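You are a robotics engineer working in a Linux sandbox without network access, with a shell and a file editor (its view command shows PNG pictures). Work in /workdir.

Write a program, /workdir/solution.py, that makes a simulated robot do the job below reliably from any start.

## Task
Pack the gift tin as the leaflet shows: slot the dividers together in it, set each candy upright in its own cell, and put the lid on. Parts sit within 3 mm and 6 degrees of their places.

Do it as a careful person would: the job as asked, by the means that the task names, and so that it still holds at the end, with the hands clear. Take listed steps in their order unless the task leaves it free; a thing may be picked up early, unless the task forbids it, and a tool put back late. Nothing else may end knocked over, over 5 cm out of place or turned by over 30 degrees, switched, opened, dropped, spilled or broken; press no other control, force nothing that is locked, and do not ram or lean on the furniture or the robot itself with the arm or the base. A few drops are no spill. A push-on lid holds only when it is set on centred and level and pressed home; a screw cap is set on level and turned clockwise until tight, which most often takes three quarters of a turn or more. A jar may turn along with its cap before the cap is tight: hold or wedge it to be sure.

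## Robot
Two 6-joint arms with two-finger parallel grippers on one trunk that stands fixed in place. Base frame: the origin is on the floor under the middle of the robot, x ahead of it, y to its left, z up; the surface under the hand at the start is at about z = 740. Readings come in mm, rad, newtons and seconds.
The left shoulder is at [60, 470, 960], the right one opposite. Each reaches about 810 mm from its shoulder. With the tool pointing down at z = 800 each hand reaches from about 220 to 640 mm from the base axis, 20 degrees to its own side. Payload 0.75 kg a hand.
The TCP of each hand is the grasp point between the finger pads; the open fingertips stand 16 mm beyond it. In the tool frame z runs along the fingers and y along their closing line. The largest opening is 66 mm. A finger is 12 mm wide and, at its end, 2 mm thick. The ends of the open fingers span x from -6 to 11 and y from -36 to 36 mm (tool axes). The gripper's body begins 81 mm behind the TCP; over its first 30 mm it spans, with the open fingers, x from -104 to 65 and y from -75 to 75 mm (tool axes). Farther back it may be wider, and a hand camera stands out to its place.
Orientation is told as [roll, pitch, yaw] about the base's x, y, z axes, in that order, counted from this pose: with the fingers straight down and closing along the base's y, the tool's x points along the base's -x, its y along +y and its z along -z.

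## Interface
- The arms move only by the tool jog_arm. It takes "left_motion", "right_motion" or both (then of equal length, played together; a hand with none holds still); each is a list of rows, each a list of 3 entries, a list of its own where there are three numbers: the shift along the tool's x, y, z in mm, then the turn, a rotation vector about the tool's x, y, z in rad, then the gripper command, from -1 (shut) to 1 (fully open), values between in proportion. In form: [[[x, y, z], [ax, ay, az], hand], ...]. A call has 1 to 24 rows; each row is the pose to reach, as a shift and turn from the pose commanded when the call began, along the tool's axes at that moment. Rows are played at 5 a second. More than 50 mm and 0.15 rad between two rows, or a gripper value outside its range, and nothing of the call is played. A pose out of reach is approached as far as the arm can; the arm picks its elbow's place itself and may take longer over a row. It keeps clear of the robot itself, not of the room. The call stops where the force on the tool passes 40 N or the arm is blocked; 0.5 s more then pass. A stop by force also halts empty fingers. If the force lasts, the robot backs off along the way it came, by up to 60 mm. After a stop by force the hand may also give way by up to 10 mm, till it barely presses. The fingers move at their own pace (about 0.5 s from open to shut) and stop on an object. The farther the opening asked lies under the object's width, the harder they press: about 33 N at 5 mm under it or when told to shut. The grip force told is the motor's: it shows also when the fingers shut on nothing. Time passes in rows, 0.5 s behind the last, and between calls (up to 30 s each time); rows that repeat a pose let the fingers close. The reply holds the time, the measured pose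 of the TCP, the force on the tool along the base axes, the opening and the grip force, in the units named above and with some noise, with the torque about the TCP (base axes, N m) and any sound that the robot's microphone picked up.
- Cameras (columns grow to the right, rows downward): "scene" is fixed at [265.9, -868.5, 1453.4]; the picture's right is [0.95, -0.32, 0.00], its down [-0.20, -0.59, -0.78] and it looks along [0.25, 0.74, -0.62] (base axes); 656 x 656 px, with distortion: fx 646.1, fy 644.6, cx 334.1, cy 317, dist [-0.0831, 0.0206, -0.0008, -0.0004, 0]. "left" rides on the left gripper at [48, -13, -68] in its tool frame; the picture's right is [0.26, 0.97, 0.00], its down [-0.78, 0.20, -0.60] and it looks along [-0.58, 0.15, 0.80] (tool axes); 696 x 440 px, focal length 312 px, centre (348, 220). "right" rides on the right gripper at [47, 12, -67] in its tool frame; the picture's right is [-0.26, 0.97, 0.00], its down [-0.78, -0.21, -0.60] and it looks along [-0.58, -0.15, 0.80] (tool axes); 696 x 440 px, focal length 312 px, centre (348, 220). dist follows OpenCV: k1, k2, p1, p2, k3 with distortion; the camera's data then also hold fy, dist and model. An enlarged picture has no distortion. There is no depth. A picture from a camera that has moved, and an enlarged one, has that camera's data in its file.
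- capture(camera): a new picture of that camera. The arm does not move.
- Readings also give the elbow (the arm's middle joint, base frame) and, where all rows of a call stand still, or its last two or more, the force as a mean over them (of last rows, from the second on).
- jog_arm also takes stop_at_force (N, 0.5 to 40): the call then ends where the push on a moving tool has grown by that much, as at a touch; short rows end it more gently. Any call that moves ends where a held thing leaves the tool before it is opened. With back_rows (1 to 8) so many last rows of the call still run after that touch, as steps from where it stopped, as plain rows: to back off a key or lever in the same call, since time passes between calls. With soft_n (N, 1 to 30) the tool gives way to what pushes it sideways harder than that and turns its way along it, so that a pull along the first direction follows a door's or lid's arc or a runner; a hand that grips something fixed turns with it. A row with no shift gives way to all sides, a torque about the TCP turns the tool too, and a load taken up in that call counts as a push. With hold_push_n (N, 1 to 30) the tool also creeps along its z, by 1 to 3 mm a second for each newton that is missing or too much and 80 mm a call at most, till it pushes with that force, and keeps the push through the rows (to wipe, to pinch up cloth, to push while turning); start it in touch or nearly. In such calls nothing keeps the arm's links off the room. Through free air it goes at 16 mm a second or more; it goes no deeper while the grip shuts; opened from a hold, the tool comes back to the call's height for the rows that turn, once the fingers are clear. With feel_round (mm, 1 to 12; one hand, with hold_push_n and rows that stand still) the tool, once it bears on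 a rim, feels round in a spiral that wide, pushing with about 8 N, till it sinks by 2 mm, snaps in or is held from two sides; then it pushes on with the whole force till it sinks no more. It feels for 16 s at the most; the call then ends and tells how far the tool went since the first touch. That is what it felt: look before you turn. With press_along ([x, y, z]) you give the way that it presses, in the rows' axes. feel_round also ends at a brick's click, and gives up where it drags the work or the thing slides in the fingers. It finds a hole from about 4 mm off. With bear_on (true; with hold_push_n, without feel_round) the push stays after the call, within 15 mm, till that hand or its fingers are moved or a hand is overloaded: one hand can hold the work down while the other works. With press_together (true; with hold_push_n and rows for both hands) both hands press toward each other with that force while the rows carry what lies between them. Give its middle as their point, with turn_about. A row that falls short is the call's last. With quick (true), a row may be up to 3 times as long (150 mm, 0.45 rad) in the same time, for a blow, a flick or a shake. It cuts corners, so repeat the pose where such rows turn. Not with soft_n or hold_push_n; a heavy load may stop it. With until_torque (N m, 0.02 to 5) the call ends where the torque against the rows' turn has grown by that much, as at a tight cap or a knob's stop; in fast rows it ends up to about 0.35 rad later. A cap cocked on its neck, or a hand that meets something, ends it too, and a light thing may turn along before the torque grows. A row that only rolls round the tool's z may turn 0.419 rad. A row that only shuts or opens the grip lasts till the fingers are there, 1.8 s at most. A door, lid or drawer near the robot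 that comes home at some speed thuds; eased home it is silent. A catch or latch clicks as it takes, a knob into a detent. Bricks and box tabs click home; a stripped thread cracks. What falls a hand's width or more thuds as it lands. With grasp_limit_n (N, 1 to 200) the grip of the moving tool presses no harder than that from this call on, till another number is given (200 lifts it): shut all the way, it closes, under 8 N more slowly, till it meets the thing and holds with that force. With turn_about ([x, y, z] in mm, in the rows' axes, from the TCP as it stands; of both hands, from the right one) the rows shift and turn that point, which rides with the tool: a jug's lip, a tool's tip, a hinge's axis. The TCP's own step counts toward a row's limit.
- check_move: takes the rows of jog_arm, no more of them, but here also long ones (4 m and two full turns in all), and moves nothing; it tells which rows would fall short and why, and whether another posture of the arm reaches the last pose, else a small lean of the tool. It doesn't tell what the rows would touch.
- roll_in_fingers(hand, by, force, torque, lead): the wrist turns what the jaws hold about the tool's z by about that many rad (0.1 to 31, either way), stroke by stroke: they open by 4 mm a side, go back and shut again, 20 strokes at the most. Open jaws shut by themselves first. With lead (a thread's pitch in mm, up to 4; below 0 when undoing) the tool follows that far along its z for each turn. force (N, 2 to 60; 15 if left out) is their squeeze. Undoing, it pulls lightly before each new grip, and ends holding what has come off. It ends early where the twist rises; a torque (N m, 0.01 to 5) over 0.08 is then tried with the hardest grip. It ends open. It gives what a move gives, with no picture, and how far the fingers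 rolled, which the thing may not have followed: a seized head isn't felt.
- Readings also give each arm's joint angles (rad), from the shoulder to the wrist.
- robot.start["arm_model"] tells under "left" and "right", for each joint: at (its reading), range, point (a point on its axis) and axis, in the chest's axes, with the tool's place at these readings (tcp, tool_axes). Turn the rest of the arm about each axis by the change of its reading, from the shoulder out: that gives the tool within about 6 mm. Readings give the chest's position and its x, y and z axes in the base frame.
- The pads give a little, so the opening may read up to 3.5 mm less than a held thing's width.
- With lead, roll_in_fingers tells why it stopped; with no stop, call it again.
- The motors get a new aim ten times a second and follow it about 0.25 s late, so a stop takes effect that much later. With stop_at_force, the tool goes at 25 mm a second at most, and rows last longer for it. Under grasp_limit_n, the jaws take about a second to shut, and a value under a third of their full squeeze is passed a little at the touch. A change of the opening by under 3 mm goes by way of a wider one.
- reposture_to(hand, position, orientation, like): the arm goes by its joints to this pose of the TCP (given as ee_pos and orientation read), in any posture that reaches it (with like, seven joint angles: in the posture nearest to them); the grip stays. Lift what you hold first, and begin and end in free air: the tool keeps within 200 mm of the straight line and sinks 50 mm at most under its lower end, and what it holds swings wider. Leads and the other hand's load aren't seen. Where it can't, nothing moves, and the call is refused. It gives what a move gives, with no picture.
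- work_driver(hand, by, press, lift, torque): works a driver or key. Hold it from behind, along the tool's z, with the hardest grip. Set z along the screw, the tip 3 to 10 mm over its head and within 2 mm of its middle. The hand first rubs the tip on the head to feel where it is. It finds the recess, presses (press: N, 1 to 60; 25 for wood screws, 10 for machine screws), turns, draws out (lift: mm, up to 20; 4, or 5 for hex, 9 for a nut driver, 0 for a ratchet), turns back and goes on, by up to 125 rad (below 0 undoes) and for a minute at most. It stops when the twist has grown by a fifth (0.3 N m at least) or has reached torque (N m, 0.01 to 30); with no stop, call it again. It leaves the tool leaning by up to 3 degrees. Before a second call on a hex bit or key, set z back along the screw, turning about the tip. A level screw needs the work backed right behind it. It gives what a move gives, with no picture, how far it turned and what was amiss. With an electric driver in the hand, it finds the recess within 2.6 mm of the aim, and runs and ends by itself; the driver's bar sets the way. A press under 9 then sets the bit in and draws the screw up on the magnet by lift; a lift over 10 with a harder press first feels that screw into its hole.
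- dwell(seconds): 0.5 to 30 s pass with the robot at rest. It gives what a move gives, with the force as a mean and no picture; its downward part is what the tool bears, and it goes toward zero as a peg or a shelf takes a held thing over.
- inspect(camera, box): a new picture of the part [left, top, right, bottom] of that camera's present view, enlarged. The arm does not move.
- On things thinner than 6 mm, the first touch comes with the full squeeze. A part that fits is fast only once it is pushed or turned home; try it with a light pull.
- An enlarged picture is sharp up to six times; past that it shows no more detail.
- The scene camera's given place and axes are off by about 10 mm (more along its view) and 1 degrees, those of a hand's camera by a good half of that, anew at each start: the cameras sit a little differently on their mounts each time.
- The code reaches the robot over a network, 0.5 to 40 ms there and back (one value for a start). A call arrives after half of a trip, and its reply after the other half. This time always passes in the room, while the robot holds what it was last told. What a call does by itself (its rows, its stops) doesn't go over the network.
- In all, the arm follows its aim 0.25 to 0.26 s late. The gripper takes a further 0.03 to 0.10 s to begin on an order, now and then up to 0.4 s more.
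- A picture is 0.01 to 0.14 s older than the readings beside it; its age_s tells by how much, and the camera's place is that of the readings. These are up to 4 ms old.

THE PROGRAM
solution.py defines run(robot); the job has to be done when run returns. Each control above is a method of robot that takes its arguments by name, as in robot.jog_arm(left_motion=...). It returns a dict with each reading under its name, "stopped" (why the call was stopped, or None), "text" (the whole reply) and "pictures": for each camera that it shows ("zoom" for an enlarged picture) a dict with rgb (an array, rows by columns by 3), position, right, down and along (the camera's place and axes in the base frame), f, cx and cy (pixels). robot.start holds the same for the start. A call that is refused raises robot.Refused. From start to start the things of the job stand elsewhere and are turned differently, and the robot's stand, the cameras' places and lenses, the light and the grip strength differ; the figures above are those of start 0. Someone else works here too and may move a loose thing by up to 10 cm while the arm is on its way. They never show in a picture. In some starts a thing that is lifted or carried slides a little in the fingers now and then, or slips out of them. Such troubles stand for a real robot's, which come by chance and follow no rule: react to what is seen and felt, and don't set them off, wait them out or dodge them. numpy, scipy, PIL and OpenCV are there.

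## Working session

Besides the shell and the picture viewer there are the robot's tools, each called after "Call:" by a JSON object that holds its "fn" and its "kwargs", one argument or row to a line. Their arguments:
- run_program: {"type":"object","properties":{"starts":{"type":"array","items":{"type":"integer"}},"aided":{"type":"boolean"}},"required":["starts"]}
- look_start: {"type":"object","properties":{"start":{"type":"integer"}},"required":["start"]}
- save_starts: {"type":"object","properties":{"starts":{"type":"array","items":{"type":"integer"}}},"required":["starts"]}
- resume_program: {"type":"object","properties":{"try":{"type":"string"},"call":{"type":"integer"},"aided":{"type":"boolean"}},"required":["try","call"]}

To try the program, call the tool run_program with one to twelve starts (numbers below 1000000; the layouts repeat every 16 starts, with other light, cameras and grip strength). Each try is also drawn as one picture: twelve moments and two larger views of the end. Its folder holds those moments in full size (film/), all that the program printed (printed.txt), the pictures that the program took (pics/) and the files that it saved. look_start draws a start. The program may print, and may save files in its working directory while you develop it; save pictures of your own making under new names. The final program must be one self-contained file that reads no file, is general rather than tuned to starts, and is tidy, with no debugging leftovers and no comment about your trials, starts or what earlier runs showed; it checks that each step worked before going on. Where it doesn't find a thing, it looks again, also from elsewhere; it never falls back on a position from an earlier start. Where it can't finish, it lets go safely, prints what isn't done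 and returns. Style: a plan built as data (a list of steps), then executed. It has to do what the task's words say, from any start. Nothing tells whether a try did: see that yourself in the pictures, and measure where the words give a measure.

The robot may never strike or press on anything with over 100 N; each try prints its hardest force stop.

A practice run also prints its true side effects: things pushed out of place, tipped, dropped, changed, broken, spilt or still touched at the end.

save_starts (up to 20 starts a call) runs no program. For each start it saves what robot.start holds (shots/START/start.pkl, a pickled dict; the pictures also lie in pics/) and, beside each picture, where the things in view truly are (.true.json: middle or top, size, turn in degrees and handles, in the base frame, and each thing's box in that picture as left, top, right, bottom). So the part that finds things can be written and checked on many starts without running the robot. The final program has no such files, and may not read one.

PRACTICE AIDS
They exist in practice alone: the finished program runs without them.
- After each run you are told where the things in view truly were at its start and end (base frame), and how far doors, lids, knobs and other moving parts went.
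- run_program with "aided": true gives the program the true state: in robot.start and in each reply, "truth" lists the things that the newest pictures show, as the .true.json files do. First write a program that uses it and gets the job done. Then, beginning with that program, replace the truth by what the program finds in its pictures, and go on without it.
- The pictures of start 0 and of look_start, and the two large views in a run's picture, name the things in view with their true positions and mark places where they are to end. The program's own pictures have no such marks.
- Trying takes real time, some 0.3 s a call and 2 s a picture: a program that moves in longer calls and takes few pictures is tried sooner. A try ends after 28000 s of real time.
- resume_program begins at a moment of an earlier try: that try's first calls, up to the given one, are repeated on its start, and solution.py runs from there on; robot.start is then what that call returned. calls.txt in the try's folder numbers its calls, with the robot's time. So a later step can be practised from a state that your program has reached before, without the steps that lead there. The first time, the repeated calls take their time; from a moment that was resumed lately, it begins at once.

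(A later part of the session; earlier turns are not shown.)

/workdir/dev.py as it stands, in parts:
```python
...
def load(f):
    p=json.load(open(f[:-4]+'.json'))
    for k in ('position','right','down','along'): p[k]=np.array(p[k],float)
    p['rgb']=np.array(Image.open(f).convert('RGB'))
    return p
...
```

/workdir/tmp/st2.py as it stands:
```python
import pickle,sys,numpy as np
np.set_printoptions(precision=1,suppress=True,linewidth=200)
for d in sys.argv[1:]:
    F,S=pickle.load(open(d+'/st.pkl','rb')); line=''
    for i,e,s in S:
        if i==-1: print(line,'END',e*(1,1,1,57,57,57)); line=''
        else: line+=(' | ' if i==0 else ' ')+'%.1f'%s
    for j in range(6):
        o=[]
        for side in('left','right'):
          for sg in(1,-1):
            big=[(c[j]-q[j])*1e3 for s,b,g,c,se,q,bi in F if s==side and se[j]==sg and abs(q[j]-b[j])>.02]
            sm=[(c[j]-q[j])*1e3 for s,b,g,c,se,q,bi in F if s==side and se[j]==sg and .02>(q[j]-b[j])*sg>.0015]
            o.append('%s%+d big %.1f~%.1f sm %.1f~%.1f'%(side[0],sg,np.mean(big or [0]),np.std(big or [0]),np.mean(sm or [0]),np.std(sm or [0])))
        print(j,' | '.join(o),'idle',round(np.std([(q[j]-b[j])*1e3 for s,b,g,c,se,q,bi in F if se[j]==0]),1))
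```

```bash
cd /workdir && python tmp/st2.py runs/013_*
```

```text
 | 18.8 14.6 7.4 5.4 5.8 2.5 1.4 2.1 | 9.7 6.9 4.6 2.6 4.4 4.2 3.9 1.4 END [-1.3  1.6  0.5  0.2  0.2 -0.2]
 | 1.0 | 2.6 2.6 4.3 3.6 5.0 2.3 2.7 1.5 END [ 0.1 -0.3  6.6 -0.3 -0.3  0.1]
 | 5.7 2.2 2.1 1.2 0.8 | 9.8 4.7 3.9 3.9 1.7 4.1 2.9 4.1 END [ 2.2 -1.8  5.8 -0.7 -0.7 -0.1]
 | 4.7 3.9 2.5 1.7 2.9 1.4 1.6 2.5 | 9.6 3.3 4.9 3.7 2.5 2.3 4.6 3.5 END [ 0.4 -0.5  7.7 -0.3 -0.2 -0.1]
 | 3.2 2.7 1.3 1.5 1.8 1.5 3.6 3.1 | 9.7 1.7 5.2 1.7 1.6 2.6 3.0 3.7 END [-0.7 -0.7  4.4 -0.4 -0.  -0.1]
 | 3.1 1.6 1.4 1.7 3.9 3.3 3.6 3.2 | 14.6 4.1 1.5 1.1 1.6 2.1 1.8 1.6 END [ 0.6  0.1  0.8 -0.2 -0.4 -0.2]
 | 5.2 4.2 1.5 2.2 6.5 6.6 3.4 5.9 | 10.1 5.3 4.5 5.0 4.5 3.0 4.2 7.2 END [ 0.5  0.1  4.4 -0.1 -0.4 -0.2]
 | 12.2 12.2 10.0 2.0 4.0 1.7 6.4 4.6 | 9.5 2.5 3.4 0.9 END [ 0.1  0.1 -0.3  0.1  0.  -0. ]
 | 6.7 2.8 2.3 1.6 3.3 2.0 2.5 2.7 | 14.4 4.1 2.1 3.6 7.4 2.0 1.7 1.8 END [ 0.4  0.1  0.9  0.1 -0.3 -0.1]
 | 13.2 12.0 1.3 1.0 | 12.6 5.1 3.7 1.9 1.8 3.1 5.9 4.8 END [-0.8  0.4  3.7  0.1  0.1 -0.2]
 | 4.3 1.3 1.2 2.0 0.9 | 8.0 4.8 2.0 1.1 1.9 3.0 3.6 1.7 END [ 0.7 -0.1 -0.1 -0.2 -0.1  0. ]
 | 5.8 3.0 5.2 2.9 1.3 2.3 2.3 2.4 | 8.5 4.4 3.1 2.3 2.3 2.2 1.6 1.4 END [ 2.2  0.9  1.3  0.  -0.2  0.1]
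 | 2.2 2.0 3.3 2.6 2.0 2.1 2.6 4.1 | 8.1 4.0 1.5 1.2 2.7 2.4 2.3 1.3 END [ 0.   0.3  0.2 -0.   0.2 -0.2]
 | 7.4 2.7 2.5 3.6 1.6 1.7 2.6 2.2 | 9.0 4.3 2.4 2.7 2.8 3.2 3.4 7.4 END [ 1.   2.   4.3  0.5 -0.3 -0. ]
0 l+1 big 0.8~0.9 sm 2.1~0.9 | l-1 big -3.2~0.3 sm -2.2~0.9 | r+1 big 2.7~0.6 sm 1.4~0.9 | r-1 big -2.4~1.1 sm -2.8~1.4 idle 1.2
1 l+1 big -5.0~2.7 sm -5.6~3.2 | l-1 big -39.5~8.4 sm -44.3~4.5 | r+1 big -8.2~2.3 sm -7.2~2.3 | r-1 big -41.9~7.0 sm -45.0~3.5 idle 0.9
2 l+1 big -1.7~6.3 sm -4.4~4.7 | l-1 big -16.5~7.3 sm -13.1~6.1 | r+1 big 0.7~3.6 sm -2.6~3.7 | r-1 big -7.2~4.5 sm -8.5~2.3 idle 3.9
3 l+1 big 2.8~1.6 sm 1.0~1.4 | l-1 big -4.5~0.3 sm -2.1~2.2 | r+1 big 5.4~1.2 sm 1.7~2.1 | r-1 big -1.8~0.5 sm 0.2~3.0 idle 2.1
4 l+1 big 6.4~5.3 sm 4.2~4.5 | l-1 big -1.5~3.8 sm 1.1~3.6 | r+1 big -2.1~2.0 sm -0.4~2.5 | r-1 big -6.2~3.8 sm -3.2~3.3 idle 3.5
5 l+1 big 1.8~1.0 sm 1.8~1.3 | l-1 big -3.4~1.4 sm -1.6~1.5 | r+1 big 2.9~0.8 sm 3.1~3.5 | r-1 big -2.3~1.8 sm -1.4~2.7 idle 2.3
 | 15.6 12.3 8.8 5.2 3.2 2.1 3.8 1.6 | 11.6 4.3 4.1 1.2 1.6 1.5 1.1 4.0 END [ 0.1  0.4  0.2 -0.1  0.1  0.1]
 | 2.2 1.7 2.5 2.0 2.3 2.9 4.0 4.1 | 11.2 3.4 1.8 7.5 2.8 2.5 2.7 3.1 END [ 0.9 -1.   5.4 -0.5 -0.3  0.1]
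 | 3.9 3.5 1.9 2.8 2.2 2.0 2.0 2.6 | 8.6 5.5 6.4 1.2 1.0 END [ 0.6 -0.2  0.1  0.  -0.  -0. ]
 | 2.5 3.3 1.5 2.7 1.6 1.3 1.9 1.2 | 5.5 7.7 2.3 3.7 3.8 4.7 2.6 4.2 END [ 1.3 -2.1  8.5 -0.7 -0.5  0.3]
 | 7.5 4.2 1.8 1.2 4.1 3.4 2.8 5.8 | 8.3 3.9 2.8 8.4 7.6 4.3 2.8 2.6 END [ 2.  -2.1  8.  -0.8 -0.5  0.3]
 | 4.1 3.0 1.7 1.5 0.9 | 2.8 2.5 1.9 4.2 1.6 2.5 2.4 3.6 END [-0.2 -0.1  0.7  0.3 -0.1  0.1]
 | 3.8 1.4 5.7 2.0 1.7 2.7 3.5 5.3 | 9.7 5.9 2.4 9.2 9.9 3.0 2.7 2.2 END [ 0.8 -0.8  7.8 -0.6 -0.2 -0.2]
 | 8.5 2.8 3.8 3.1 4.1 6.6 8.3 3.8 | 18.9 8.3 6.7 2.1 9.1 7.3 4.6 3.0 END [-1.  -1.7  1.2 -0.   0.2 -0. ]
 | 4.8 2.3 2.1 3.9 2.4 2.2 1.6 2.9 | 11.8 4.0 3.1 2.0 3.0 3.1 2.8 2.5 END [ 0.7  0.5  3.4  0.2 -0.2  0.1]
 | 15.4 11.9 3.9 4.1 0.7 | 15.3 4.0 4.6 2.4 2.5 5.3 2.3 3.4 END [-0.5 -0.1  0.5  0.  -0.   0.1]
 | 7.3 3.5 2.2 1.4 1.1 3.3 3.5 2.4 | 11.4 2.1 3.1 2.0 2.7 4.3 3.6 2.6 END [ 2.   1.6  5.2  0.3 -0.2  0.1]
 | 8.8 3.3 1.6 2.2 1.5 3.8 1.5 1.6 | 11.7 3.5 1.3 1.9 1.4 1.1 3.1 4.3 END [-0.3  0.5  1.5  0.1 -0.  -0.2]
 | 3.1 1.1 1.8 1.7 0.8 | 6.8 2.8 1.8 1.1 1.2 1.3 3.7 4.4 END [-0.8  0.2  2.1 -0.   0.1 -0.2]
 | 8.8 4.7 4.7 2.3 3.2 0.9 | 17.4 6.7 5.1 2.6 2.3 3.5 2.1 3.6 END [-0.7  0.5  0.7 -0.3  0.1 -0.1]
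0 l+1 big 1.9~0.6 sm 2.0~1.2 | l-1 big -2.7~0.7 sm -2.4~1.3 | r+1 big 2.1~0.3 sm 2.0~1.0 | r-1 big -3.7~0.4 sm -2.2~0.9 idle 1.3
1 l+1 big -4.6~4.5 sm -8.2~2.9 | l-1 big -38.0~9.8 sm -46.1~6.1 | r+1 big -6.6~2.0 sm -7.6~2.0 | r-1 big -46.3~7.2 sm -50.3~3.2 idle 1.4
2 l+1 big -2.2~5.2 sm -3.1~6.3 | l-1 big -11.8~8.9 sm -9.4~5.4 | r+1 big 0.5~2.4 sm 0.5~3.7 | r-1 big -6.6~7.8 sm -6.9~4.9 idle 5.3
3 l+1 big 0.4~2.3 sm -0.6~1.3 | l-1 big -4.8~1.6 sm -2.7~1.0 | r+1 big 1.0~0.9 sm 1.7~2.8 | r-1 big -2.8~1.7 sm -1.3~2.5 idle 1.5
4 l+1 big 5.2~1.7 sm 1.1~3.8 | l-1 big -2.7~4.6 sm 0.0~2.5 | r+1 big 1.4~4.0 sm -0.3~2.3 | r-1 big -4.1~2.9 sm -3.2~2.9 idle 4.9
5 l+1 big 3.5~1.8 sm 2.7~2.5 | l-1 big -5.2~1.4 sm -2.3~2.7 | r+1 big 0.1~0.8 sm 1.8~1.7 | r-1 big -2.6~0.9 sm -4.3~3.4 idle 2.4
```

```bash
cd /workdir && ls runs | tail -3 && python - <<'E'
import pickle,numpy as np
np.set_printoptions(precision=1,suppress=True,linewidth=200,floatmode='fixed',formatter={'float':lambda v:'%6.1f'%v})
F,S=pickle.load(open('runs/013_start7/st.pkl','rb'))
for s,b,g,c,se,q,bi in F[38:78]: print(s[0],'step',(g-b)*1e3,'moved',(q-b)*1e3,'cmd-q0',(c-b)*1e3)
print(F[60][5])
E
```

```text
012_start2
013_start2
013_start7
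l step [  -0.9   15.8   47.1    1.8  -62.1    1.5] moved [  -0.4    7.2   45.4    1.0  -62.0   -0.5] cmd-q0 [  -1.7   -2.8   45.7   -0.3  -63.3    0.5]
l step [  32.1 -294.4  431.6 -336.8   -8.6 -761.9] moved [  33.2 -294.9  439.3 -334.4  -14.1 -759.4] cmd-q0 [  34.3 -337.8  431.3 -341.4   -9.9 -765.9]
l step [  -1.3   -2.0   -3.3   -2.2    0.0    0.0] moved [  -3.1   -0.9   -0.5   -5.2   -0.8    0.3] cmd-q0 [  -5.8  -45.2  -18.2   -8.3    4.6   -2.5]
l step [   2.3   -1.2   -2.3    1.4    1.0    0.0] moved [   3.0    1.1  -10.3    0.5    8.7   -0.3] cmd-q0 [   4.9  -45.0  -18.9    2.1    8.0   -2.5]
l step [  -0.4    1.3    1.8    0.0    0.0    0.0] moved [   0.2   -1.9   -0.1    0.3    2.2   -2.4] cmd-q0 [  -4.3  -13.9   -0.0   -1.3   -0.1   -2.5]
l step [  -0.8    3.4    1.3    1.1   -1.9    0.0] moved [  -3.8    0.4    1.5    5.9   -5.9   -4.8] cmd-q0 [  -5.0   -9.9    0.6    2.4   -4.5   -2.5]
l step [   1.4    1.6    1.5    0.0    1.1    0.0] moved [   0.4    1.4   -1.7   -1.5    4.6   -1.4] cmd-q0 [   5.0   -9.9    0.7   -4.1    5.9   -2.5]
l step [   1.2    1.6    0.9    0.0    0.0    2.7] moved [   3.6    0.4    0.9   -1.5    0.7    4.1] cmd-q0 [   5.4   -9.8    2.0   -4.1    0.2    3.1]
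l step [  -1.6    1.3    0.0    0.0   -1.4    0.0] moved [  -1.8   -1.8    8.7   -0.3   -6.2    0.6] cmd-q0 [  -4.9   -9.3   -3.9   -4.1   -3.8   -3.4]
l step [   0.0    0.0   -3.3    0.0   -1.0    0.0] moved [  -0.2    0.4   -1.2    0.0   -4.7   -0.5] cmd-q0 [  -0.1  -23.8  -12.1   -4.1   -0.5   -3.4]
l step [   0.6   33.3   33.4   -5.4  -59.3   25.7] moved [  -0.4   21.8   43.2   -4.8  -61.7   23.7] cmd-q0 [   0.4   24.5   33.3   -9.6  -56.6   25.3]
l step [   0.0   11.2   -3.6    0.0   -6.0    2.5] moved [   0.9   12.8    0.1   -1.5   -2.9   -0.2] cmd-q0 [  -0.1    9.3  -19.6   -4.1   -1.8    3.3]
l step [   0.0    0.0   -5.0    0.0   -2.0    3.0] moved [  -0.2    0.8  -14.6    0.2    0.6    1.8] cmd-q0 [  -0.1  -17.9  -23.2   -4.1    0.4    5.4]
l step [   0.0    1.6    4.9    0.9    2.3    0.0] moved [  -0.1    4.8    0.5    0.1    6.4    0.7] cmd-q0 [  -0.1   -1.2    2.4   -0.8    8.1    0.1]
l step [   0.4   -1.4    1.7    0.0    0.0    0.0] moved [   0.6   -0.1    0.2    0.1    0.1    0.5] cmd-q0 [   3.2  -36.2    1.8   -3.7    0.9    0.1]
l step [  -0.3   24.9   29.0   -4.7  -55.1   19.0] moved [   0.4   26.5   25.7   -4.3  -53.2   19.4] cmd-q0 [  -0.5   19.3   30.0   -8.4  -56.7   22.2]
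l step [ -64.0  167.4 -513.8  179.1  268.0 -146.3] moved [ -65.8  161.2 -502.6  180.5  262.6 -146.4] cmd-q0 [ -67.2  160.9 -520.8  178.0  270.3 -149.4]
l step [   1.4    1.6   -2.7    0.0   -1.9    0.0] moved [   1.2    6.4   -4.1   -0.9    1.8   -1.4] cmd-q0 [   5.3   -1.2  -16.4   -4.5   -1.4   -0.1]
l step [   0.4   -2.5   -2.6    0.0    0.0    0.0] moved [  -0.1   -3.1    0.3   -1.2   -5.1    0.5] cmd-q0 [   4.4  -38.2  -15.5   -4.5    0.7   -0.1]
l step [   0.7   -0.9    0.0    0.0    2.1    0.0] moved [   3.4    2.6   -4.7   -1.4    4.4   -0.9] cmd-q0 [   4.9  -36.2   -9.6   -4.5    5.4   -0.1]
l step [  -2.3   -1.1    0.0    1.0    1.7    0.0] moved [  -1.6    0.9   -2.8   -2.2    1.5    0.1] cmd-q0 [  -5.7  -38.5   -9.6   -1.0    3.6   -0.1]
l step [  -0.5   -0.9    0.9    2.5    2.0    0.0] moved [  -1.8   -1.6    2.2    4.0   -1.0   -1.8] cmd-q0 [  -4.3  -39.5   -3.7    2.4    4.0   -0.1]
l step [   0.5    0.0    0.0    0.0    1.5    2.6] moved [   2.1   -0.4    0.1   -0.2   -0.3    2.0] cmd-q0 [   3.5  -23.2  -10.4   -3.5    5.3    5.5]
l step [  -1.3    0.0    0.0    0.0    1.5    0.0] moved [  -1.3   -0.5    1.4   -1.2   -1.4    0.9] cmd-q0 [  -5.3  -23.2  -10.4   -3.5    6.4    0.3]
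l step [   0.0    0.0    0.0    1.0    1.8    0.0] moved [  -0.2    1.6   -3.2    2.5    2.9   -0.5] cmd-q0 [  -1.0  -23.2  -10.4   -0.0    8.5    0.3]
l step [   0.1   16.0   60.6   -1.6  -73.0   14.1] moved [  -0.4   12.8   62.5   -3.4  -72.6   17.4] cmd-q0 [  -0.9    7.8   55.3   -6.0  -71.9   17.4]
l step [   0.9    5.5    0.0    0.0   -3.6    0.0] moved [   1.4    5.7  -12.5   -1.3    2.1    0.3] cmd-q0 [   2.9   -0.8  -11.5   -4.4   -2.8   -1.7]
l step [   0.0    3.9    5.3    1.3    0.8   -2.1] moved [   0.3    8.5   -3.4    1.1    5.8   -0.9] cmd-q0 [  -1.3   -2.6   -1.2   -0.6    3.1   -6.9]
l step [  -0.6   -1.5    3.1    0.0    0.0   -2.1] moved [  -0.8   -1.7    7.2   -3.1   -8.2   -7.4] cmd-q0 [  -4.9  -40.7    1.8   -4.3   -3.2   -7.5]
l step [   0.0   -3.1    2.2    3.5    2.3    3.7] moved [  -0.5    0.9    0.9    1.0    1.5    8.6] cmd-q0 [  -1.2  -42.1   -1.6    1.7    1.7    7.5]
l step [   0.9   -3.9    1.2    1.7    0.9   -2.1] moved [   3.6   -1.0    4.6   -1.7   -2.0    0.3] cmd-q0 [   2.7  -45.4   -1.8    1.4    0.8   -7.3]
l step [  -2.2   -4.4    0.0    2.1    0.0   -1.6] moved [  -2.7   -0.3   -3.2    3.6    1.3   -1.6] cmd-q0 [  -8.0  -47.6  -10.0    3.8   -0.9   -8.3]
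l step [  -0.3   -3.2    0.9    0.0    0.0    0.0] moved [  -2.2   -0.2   -0.2    0.7   -4.4   -2.3] cmd-q0 [  -5.8  -48.8   -4.1   -1.7   -0.9   -3.7]
l step [   1.4   -3.8    2.6    1.0    3.4    0.0] moved [   0.6    0.1   -0.2    1.0    3.4   -3.4] cmd-q0 [   3.0  -51.2   -1.7    1.8    5.0   -3.7]
l step [   0.7   11.7   43.9   -0.7  -58.5   13.1] moved [   0.1    0.3   36.2    0.8  -55.2    6.1] cmd-q0 [  -0.2   -8.0   41.3   -2.4  -61.9   12.4]
l step [ -66.7 -229.8  271.4  168.6  -75.2 -3803.9] moved [ -68.1 -225.9  283.1  168.7  -85.4 -3802.3] cmd-q0 [ -70.6 -272.7  273.4  169.4  -80.5 -3806.4]
l step [   1.5   -7.4   -4.8    0.0    2.3    0.0] moved [   1.7   -3.7   -1.0   -3.0   -1.7    1.4] cmd-q0 [   4.4  -52.6  -19.8   -1.7    8.0   -0.5]
l step [   0.4   -4.3   -2.8    1.0    2.9    0.0] moved [   0.5   -2.4   -3.7    0.0    6.1    1.5] cmd-q0 [   3.2  -51.7  -20.1    1.8   11.1   -0.5]
l step [   0.0    0.0   -2.1    0.0    0.0   -2.3] moved [   0.6   -0.9   -3.5   -1.0    4.1   -2.2] cmd-q0 [  -0.3  -33.5  -18.9   -1.1    3.8   -5.8]
l step [  -0.5    1.7   -1.1    1.5    0.0    0.0] moved [  -4.6   -0.8   -2.0    3.4   -0.2   -3.4] cmd-q0 [  -3.8  -16.8  -17.0    3.0    3.8   -0.5]
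[  -1.0    0.8    0.8   -0.2    1.5    1.8]
```

```bash
cd /workdir; ls; ls src tmp runs; wc -l src/*.py; cat build.py dev_run.py dbg.py
```

```text
__pycache__
build.py
clean.py
dbg.py
dev.py
dev_run.py
kin0.py
lib0.py
pics
replay.py
runs
shots
solution.py
src
start0
sub.py
tmp
tools.py
vis0.py
runs:
002_start1
003_start10
004_start10
005_start13
006_start13
006_start16
006_start2
007_start5
008_start15
009_start15
009_start7
011_start0
011_start1
011_start10
011_start14
011_start3
011_start7
012_start2
013_start2
013_start7

src:
p1_geometry.py
p2_arm.py
p3_vision.py
p4_parts.py
p5_calibration.py
p6_world.py
p6z_planner.py
p7_job.py

tmp:
a.png
b.png
c.png
c1.py
c2.py
c3.py
c4.py
cal.pkl
cal2.pkl
collect.py
d1.py
g1.py
h1.py
k1.py
k2.py
k3.py
k4.py
k5.py
k6.py
k7.py
lay.py
m0.png
m1.png
m2.png
m3.png
mont.py
mounts.pkl
o0.txt
o1.txt
r1.py
r2.py
r3.py
st.py
st2.py
t1.py
t10.py
t11.py
t2.py
t3.py
t4.py
t5.py
t6.py
t7.py
t8.py
t9.py
tr.py
w1.py
w2.py
w3.py
  116 src/p1_geometry.py
  201 src/p2_arm.py
  234 src/p3_vision.py
  172 src/p4_parts.py
   78 src/p5_calibration.py
  140 src/p6_world.py
   93 src/p6z_planner.py
  290 src/p7_job.py
 1324 total
import sys,glob,os
os.chdir('/workdir')
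src=''.join(open(f).read() for f in sorted(glob.glob('src/p*.py')))
open('clean.py','w').write(src.rstrip()+'\n')
tail=''.join(open(f).read()+'\n' for f in sys.argv[1:])
open('solution.py','w').write(src.rstrip()+'\n'+('\n\n'+tail if tail else ''))
# ---- development hooks
import os as _os
def LOG(*a): print(f'[{REC.n}]',*a)
def SETTLE(i,n,e,s):
    if s<1 or i==n-1: LOG('  settle',i,e*(1,1,1,57,57,57))
def _save(P,i):
    for o in [P]+P.arms: o.robot=None
    import copy as _c
    S=P.calibration.sightings; P.calibration.sightings=[]
    _pickle.dump((P,i),open(f'state_{REC.n}.pkl','wb')); P.calibration.sightings=S
    for o in [P]+P.arms: o.robot=REC
def truth_report(P):
    T=REC.truth or []
    tin=[t for t in T if t['name']=='gift tin']
    if not tin: return
    F=flat(*tin[0]['centre'][:2],TABLE,tin[0]['yaw']*DEG); out=[]
    for t in T:
        p=apply(inv(F),t['centre'])
        if t is not tin[0] and abs(p[0])<95 and abs(p[1])<90: out.append('%s(%.1f %.1f %.0f y%.0f t%.0f)'%(t['name'].split()[-1 if 'pecan' in t['name'] else 0][:4],*p,(t['yaw']-tin[0]['yaw']+45)%180-45,t.get('tilt',0)))
    LOG('TRUE tin',tin[0]['centre'],tin[0]['yaw'],*out)
def HOOK(what,P,t=None):
    if what=='packed':
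        t.arm.look(); truth_report(P)
    if what=='hover' and P.held.part.kind in DIVIDER_LENGTH:
        REC.inspect(camera=P.held.arm.side,box=[174,0,522,220])
def run(robot):
    P=Packer(robot)
    for i,(action,*arguments) in enumerate(PLAN[:STOP]):
        LOG('==',action,*arguments); getattr(P,action)(*arguments)
STOP=8
# ---- development harness: records all replies so that a try can be replayed offline
import pickle as _pickle, time as _time, traceback as _tb
np.set_printoptions(precision=2,suppress=True,linewidth=170)
class _Rec:
    def __init__(s,robot):
        s.r=robot; s.start=robot.start; s.Refused=robot.Refused; s.log=[('start',{},s.strip(robot.start))]; s.truth=robot.start.get('truth'); s.n=0
    def strip(s,r):
        r=dict(r)
        if 'pictures' in r: r['pictures']={k:{a:b for a,b in p.items() if a!='rgb'} for k,p in r['pictures'].items()}
        return r
    def __getattr__(s,name):
        def call(**k):
            r=getattr(s.r,name)(**k); s.n+=1; s.log.append((name,k,s.strip(r)))
            if r.get('truth'): s.truth=r['truth']
            return r
        return call
_run=run
def run(robot):
    global REC
    REC=_Rec(robot); t=_time.process_time()
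    try: _run(REC)
    except Exception: _tb.print_exc(); print(_tb.format_exc())
    finally:
        if type(robot).__name__!='Fake': _pickle.dump(REC.log,open('log.pkl','wb'))
        print('calls',REC.n,'pics',sum(n in('capture','inspect') for n,_,_ in REC.log),'cpu',round(_time.process_time()-t))
```

```bash
cd /workdir; cat src/p1_geometry.py src/p2_arm.py
```

```text
"""Pack the gift tin: slot the dividers, set the nine candies, press the lid on.

The joint readings of these arms are some degrees off, so each arm first calibrates itself from
pictures of the tin.  Every part is then measured again just before it is gripped, in the hand
and after it is set down.  Lengths are in mm and angles in rad; a pose is a 4 x 4 matrix.
"""
import copy
import functools
import itertools
import math
from dataclasses import dataclass, field

import cv2
import numpy as np
from numpy.linalg import inv, norm

DEG = math.pi / 180
TABLE = 740.0
HALF_TURN = np.diag([-1.0, -1.0, 1.0, 1.0])


class Trouble(Exception):
    """An action did not come out as planned."""


# ---------------------------------------------------------------------------------- geometry

def rotv(vector):
    return cv2.Rodrigues(np.asarray(vector, float))[0]


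def spin(axis, angle):
    """Rotation about one of the coordinate axes."""
    i, j = (axis + 1) % 3, (axis + 2) % 3
    R = np.eye(3)
    R[i, i] = R[j, j] = math.cos(angle)
    R[j, i] = math.sin(angle)
    R[i, j] = -R[j, i]
    return R


def frame(position=(0, 0, 0), rotation=None):
    T = np.eye(4)
    T[:3, 3] = position
    if rotation is not None:
        T[:3, :3] = rotation
    return T


def flat(x, y, z, yaw=0.0):
    return frame((x, y, z), spin(2, yaw))


def nudge(motion):
    """Pose from a shift and a rotation vector; twist is its inverse."""
    return frame(motion[:3], rotv(motion[3:]))


def twist(T):
    return np.r_[T[:3, 3], cv2.Rodrigues(T[:3, :3])[0].ravel()]


def gap(A, B):
    """Shift and turn that lead from B to A, along the base axes."""
    return twist(frame(A[:3, 3] - B[:3, 3], A[:3, :3] @ B[:3, :3].T))


def blend(A, B, share):
    step = gap(B, A) * share
    return frame(A[:3, 3] + step[:3], rotv(step[3:]) @ A[:3, :3])


def apply(T, points):
    return np.asarray(points, float) @ T[:3, :3].T + T[:3, 3]


def unit(vectors):
    return vectors / (norm(vectors, axis=-1, keepdims=True) + 1e-12)


def yaw_of(T):
    return math.atan2(T[1, 0], T[0, 0])


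def tilt_of(T):
    return math.acos(min(1.0, T[2, 2]))


def levelled(T, z=None):
    return flat(T[0, 3], T[1, 3], T[2, 3] if z is None else z, yaw_of(T))


def raised(T, height):
    return frame((0, 0, height)) @ T


def apart(A, B):
    """Horizontal distance of two poses."""
    return norm(A[:2, 3] - B[:2, 3])


def corners(xs, ys, zs):
    return np.array(list(itertools.product(xs, ys, zs)), float)


def pointing_down(yaw, lean=0.0, sway=0.0):
    """Tool axes: fingers down and leaning towards the heading yaw, the camera behind them."""
    return spin(2, yaw) @ spin(1, -lean) @ spin(0, sway) @ np.diag([-1.0, 1.0, -1.0])


def slopes(function, x, steps):
    """Value and Jacobian of a function by forward differences."""
    value = function(x)
    return value, np.column_stack([(function(x + d) - value) / d.sum() for d in np.diag(steps)])


# -------------------------------------------------------------------------------------- arms

UPPER_ARM, ELBOW_OFFSET, FOREARM, HAND = 300.0, 60.0, 300.0, 200.5
FLANGE = np.array([[0, 0, 1.0], [0, 1, 0], [-1, 0, 0]])
JOINT_LOW = np.array([-2.9, -0.9, 0.42, -1.45, 0.1, -2.93])
JOINT_HIGH = np.array([2.9, 1.21, 2.75, 1.45, 2.1, 2.93])
FRICTION = np.array([3, 15, 5, 2.5, 2.5, 3]) * 1e-3    # how far a joint trails its command
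FULL_OPENING = 66.0
TIP = 17.5      # how far the fingertips stand beyond the tool point

# Calibration: joint offsets, sag of shoulder and elbow, base shift, link lengths, camera mount.
CALIBRATION_SPREAD = np.r_[[2.5 * DEG] * 6, [0.5 * DEG] * 2, [4.0] * 3, [1.5] * 2,
                           [8.0] * 3, [0.7 * DEG] * 3]
POSE_STEPS = np.array([0.01] * 3 + [1e-4] * 3)

# Cross-sections of a finger: tool z, least and greatest x, inner and outer face from the pad.
FINGER = np.array([[TIP, -4.5, 5.7, 0, 2], [-10, -14.5, 11.5, 0, 14.2], [-35, -23.5, 17, 3, 22],
                   [-45, -30, 25, 4, 29], [-62, -30, 25, 4, 29]])


def finger_points(opening, sign, levels):
    x0, x1, y0, y1 = (np.interp(-levels, -FINGER[:, 0], FINGER[:, k]) for k in range(1, 5))
    return np.vstack([np.column_stack([x, sign * (opening / 2 + y), levels])
                      for x in (x0, (x0 + x1) / 2, x1) for y in (y0, y1)])


@functools.cache
def hand_points(opening):
    """Points on the fingers, the camera and the gripper's body, in the tool frame."""
    levels = np.r_[np.arange(TIP, -22, -2.5), -28, -35, -45, -62]
    return np.vstack([finger_points(opening, 1, levels), finger_points(opening, -1, levels),
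                      [(x, y, z) for x, z in ((40, -66), (58, -58), (72, -76)) for y in (-27, 0, 27)],
                      corners(np.linspace(-104, 65, 6), np.linspace(-75, 75, 5), (-81, -150))])


def forward(q, stretch=(0, 0)):
    """Tool pose relative to the shoulder."""
    R = spin(2, q[0]) @ spin(1, q[1])
    elbow = R @ (ELBOW_OFFSET, 0, UPPER_ARM + stretch[0])
    R = R @ spin(1, q[2] - math.pi / 2)
    wrist = elbow + R[:, 0] * (FOREARM + stretch[1])
    R = R @ spin(0, q[3]) @ spin(1, q[4]) @ spin(0, q[5]) @ FLANGE
    return frame(wrist + R[:, 2] * HAND, R)


def inverse(T, stretch=(0, 0)):
    """Joint angles, elbow up, for a tool pose relative to the shoulder; stretched if too far."""
    x, y, z = T[:3, 3] - HAND * T[:3, 2]
    upper, fore = math.hypot(ELBOW_OFFSET, UPPER_ARM + stretch[0]), FOREARM + stretch[1]
    crook = math.atan2(ELBOW_OFFSET, UPPER_ARM + stretch[0])
    span = min(max(math.sqrt(x * x + y * y + z * z), 50), upper + fore - 1e-6)
    waist = math.atan2(y, x)
    shoulder = (math.atan2(math.hypot(x, y), z) - crook
                - math.acos((upper ** 2 + span ** 2 - fore ** 2) / (2 * upper * span)))
    elbow = crook + math.pi - math.acos((upper ** 2 + fore ** 2 - span ** 2) / (2 * upper * fore))
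    M = (spin(2, waist) @ spin(1, shoulder + elbow - math.pi / 2)).T @ T[:3, :3] @ FLANGE.T
    return np.array([waist, shoulder, elbow, math.atan2(M[1, 0], -M[2, 0]),
                     math.acos(min(1.0, M[0, 0])), math.atan2(M[0, 1], M[0, 2])])


def deflection(q, calibration):
    """How far the joints truly stand from their readings."""
    elbow, wrist = math.sin(q[1] + 0.2), math.sin(q[1] + q[2])
    sag = calibration[6:8] * (elbow + 0.6 * wrist, wrist)
    return calibration[:6] + (0, sag[0], sag[1], 0, 0, 0)


class Arm:
    """One arm: its calibrated kinematics, its motions and its camera."""

    def __init__(self, robot, side):
        start = robot.start
        self.robot, self.side = robot, side
        shoulder = np.add(start['arm_model'][side]['point'][1], np.round(start['chest position']))
        self.base = frame(shoulder)
        self.calibration = np.zeros(len(CALIBRATION_SPREAD))
        self.bias = np.zeros(6)     # command less reading at which each joint is at ease
        self.opening = FULL_OPENING
        self.read(start)
        self.command = self.q
        self.mount = inv(self.base @ forward(self.q)) @ camera_pose(start['pictures'][side])

    def read(self, reply):
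        roll, pitch, yaw = reply[self.side + '_orientation']
        axes = spin(2, yaw) @ spin(1, pitch) @ spin(0, roll) @ pointing_down(0)
        self.q = inverse(inv(self.base) @ frame(reply[self.side + '_ee_pos'], axes))
        self.width = reply[self.side + '_gripper_width']

    # kinematics

    def tool_at(self, q, calibration=None):
        c = self.calibration if calibration is None else calibration
        return frame(c[8:11]) @ self.base @ forward(q + deflection(q, c), c[11:13])

    def camera_mount(self, calibration=None):
        return self.mount @ nudge((self.calibration if calibration is None else calibration)[13:])

    def camera_at(self, q, calibration=None):
        return self.tool_at(q, calibration) @ self.camera_mount(calibration)

    @property
    def tool(self):
        return self.tool_at(self.q)

    def joints(self, T):
        """The readings at which the tool truly has this pose."""
        c = self.calibration
        q = true = inverse(frame(-c[8:11] - self.base[:3, 3]) @ T, c[11:13])
        for _ in range(2):
            q = true - deflection(q, c)
        return q

    def slack(self, T):
        """Distance of a pose from the nearest limit of the joints; below zero if out of reach."""
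        q = self.joints(T)
        return min((q - JOINT_LOW).min(), (JOINT_HIGH - q).min())

    def bearing(self, point):
        return math.atan2(point[1] - self.base[1, 3], point[0] - self.base[0, 3])

    # motions

    def play(self, commands, **options):
        """Send joint commands as rows of tool poses, at the present opening."""
        poses = [forward(self.command)]
        for q in commands:
            last, step = poses[-1], gap(forward(q), poses[-1])
            count = math.ceil(max(norm(step[:3]) / 48, norm(step[3:]) / 0.145, 0.5))
            poses += [blend(last, forward(q), k / count) for k in range(1, count + 1)]
        grip = 2 * self.opening / FULL_OPENING - 1
        for k in range(0, len(poses) - 1, 24):
            steps = [twist(inv(poses[k]) @ T).tolist() for T in poses[k + 1:k + 25]]
            rows = [[step[:3], step[3:], grip] for step in steps]
            reply = self.robot.jog_arm(**{self.side + '_motion': rows}, **options)
            self.read(reply)
            if reply['stopped'] or 'out of reach' in reply['text']:
                self.command = self.q
                raise Trouble(f'the {self.side} arm stopped: {reply["stopped"] or "out of reach"}')
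        self.command = commands[-1]

    def anchor(self):
        """Replace the unknown command that holds the arm at the start by a known one."""
        position = (self.base @ forward(self.q))[:3, 3] + (0, 0, 15)
        self.read(self.robot.reposture_to(hand=self.side, position=position.tolist(), orientation=[0, 0, 0],
                                          like=list(self.robot.start[self.side + '_joint angles'])))
        self.command = inverse(inv(self.base) @ frame(position, pointing_down(0)))

    def follow(self, path, deadband=0.0015):
        """Go through joint positions, leading each joint by the lag that friction gives it."""
        sense, commands = np.zeros(6), []
        for last, q in zip([self.q] + path, path):
            sense = np.where(abs(q - last) > deadband, np.sign(q - last), sense)
            commands.append(q + self.bias + sense * FRICTION)
        before = self.q
        self.play(commands + [commands[-1]] * 2 + [path[-1] + self.bias])
        FOLLOW(self, before, path[-1], commands[-1], sense)
        self.bias += 0.6 * (path[-1] - self.q) * (sense != 0)

    def through(self, poses, step=32.0):
        """Move the tool along straight lines from pose to pose, by at most step mm a row."""
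        path = []
        for start, end in zip([self.tool] + poses, poses):
            way = gap(end, start)
            count = math.ceil(max(norm(way[:3]) / step, norm(way[3:]) / 0.13, 0.5))
            path += [self.joints(blend(start, end, k / count)) for k in range(1, count + 1)]
        self.follow([np.clip(q, JOINT_LOW, JOINT_HIGH) for q in path])

    def settle(self, T, tolerance, tries=6):
        """Close the remaining gap to a pose with small moves of the joints that matter."""
        scale = tolerance * np.array([1, 1, 1.6, 0.016, 0.016, 0.01])
        for attempt in range(tries):
            error, J = slopes(lambda q: gap(self.tool_at(q), T) / scale, self.q, [1e-5] * 6)
            SETTLE(attempt, tries, error * scale, norm(error))
            if norm(error) < 1:
                return
            step = -np.linalg.solve(J.T @ J + np.eye(6) / (0.016 * tolerance) ** 2, J.T @ error)
            share = norm(J * step, axis=0)
            self.follow([self.q + np.where(share >= min(0.4, share.max()), step, 0)], 0)

    def set_opening(self, opening, **options):
        self.opening = opening
        self.play([self.command] * 2, **options)

    # camera

    def look(self, around=None):
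        """Take a picture, enlarged round the given points if there are any."""
        camera = self.camera_at(self.q)
        if around is None:
            picture = self.robot.capture(camera=self.side)['pictures'][self.side]
        else:
            box = zoom_box(self.robot.start['pictures'][self.side], apply(inv(camera), around))
            picture = self.robot.inspect(camera=self.side, box=box)['pictures']['zoom']
        self.q = inverse(inv(self.base) @ camera_pose(picture) @ inv(self.mount))
        view = View(picture, self.camera_at(self.q), self.q)
        for sign, k in itertools.product((1, -1), range(len(FINGER) - 1)):
            levels = np.linspace(FINGER[k, 0], FINGER[k + 1, 0], 5)
            view.hide(apply(self.tool, finger_points(self.width, sign, levels)), margin=1.5)
        return view
```

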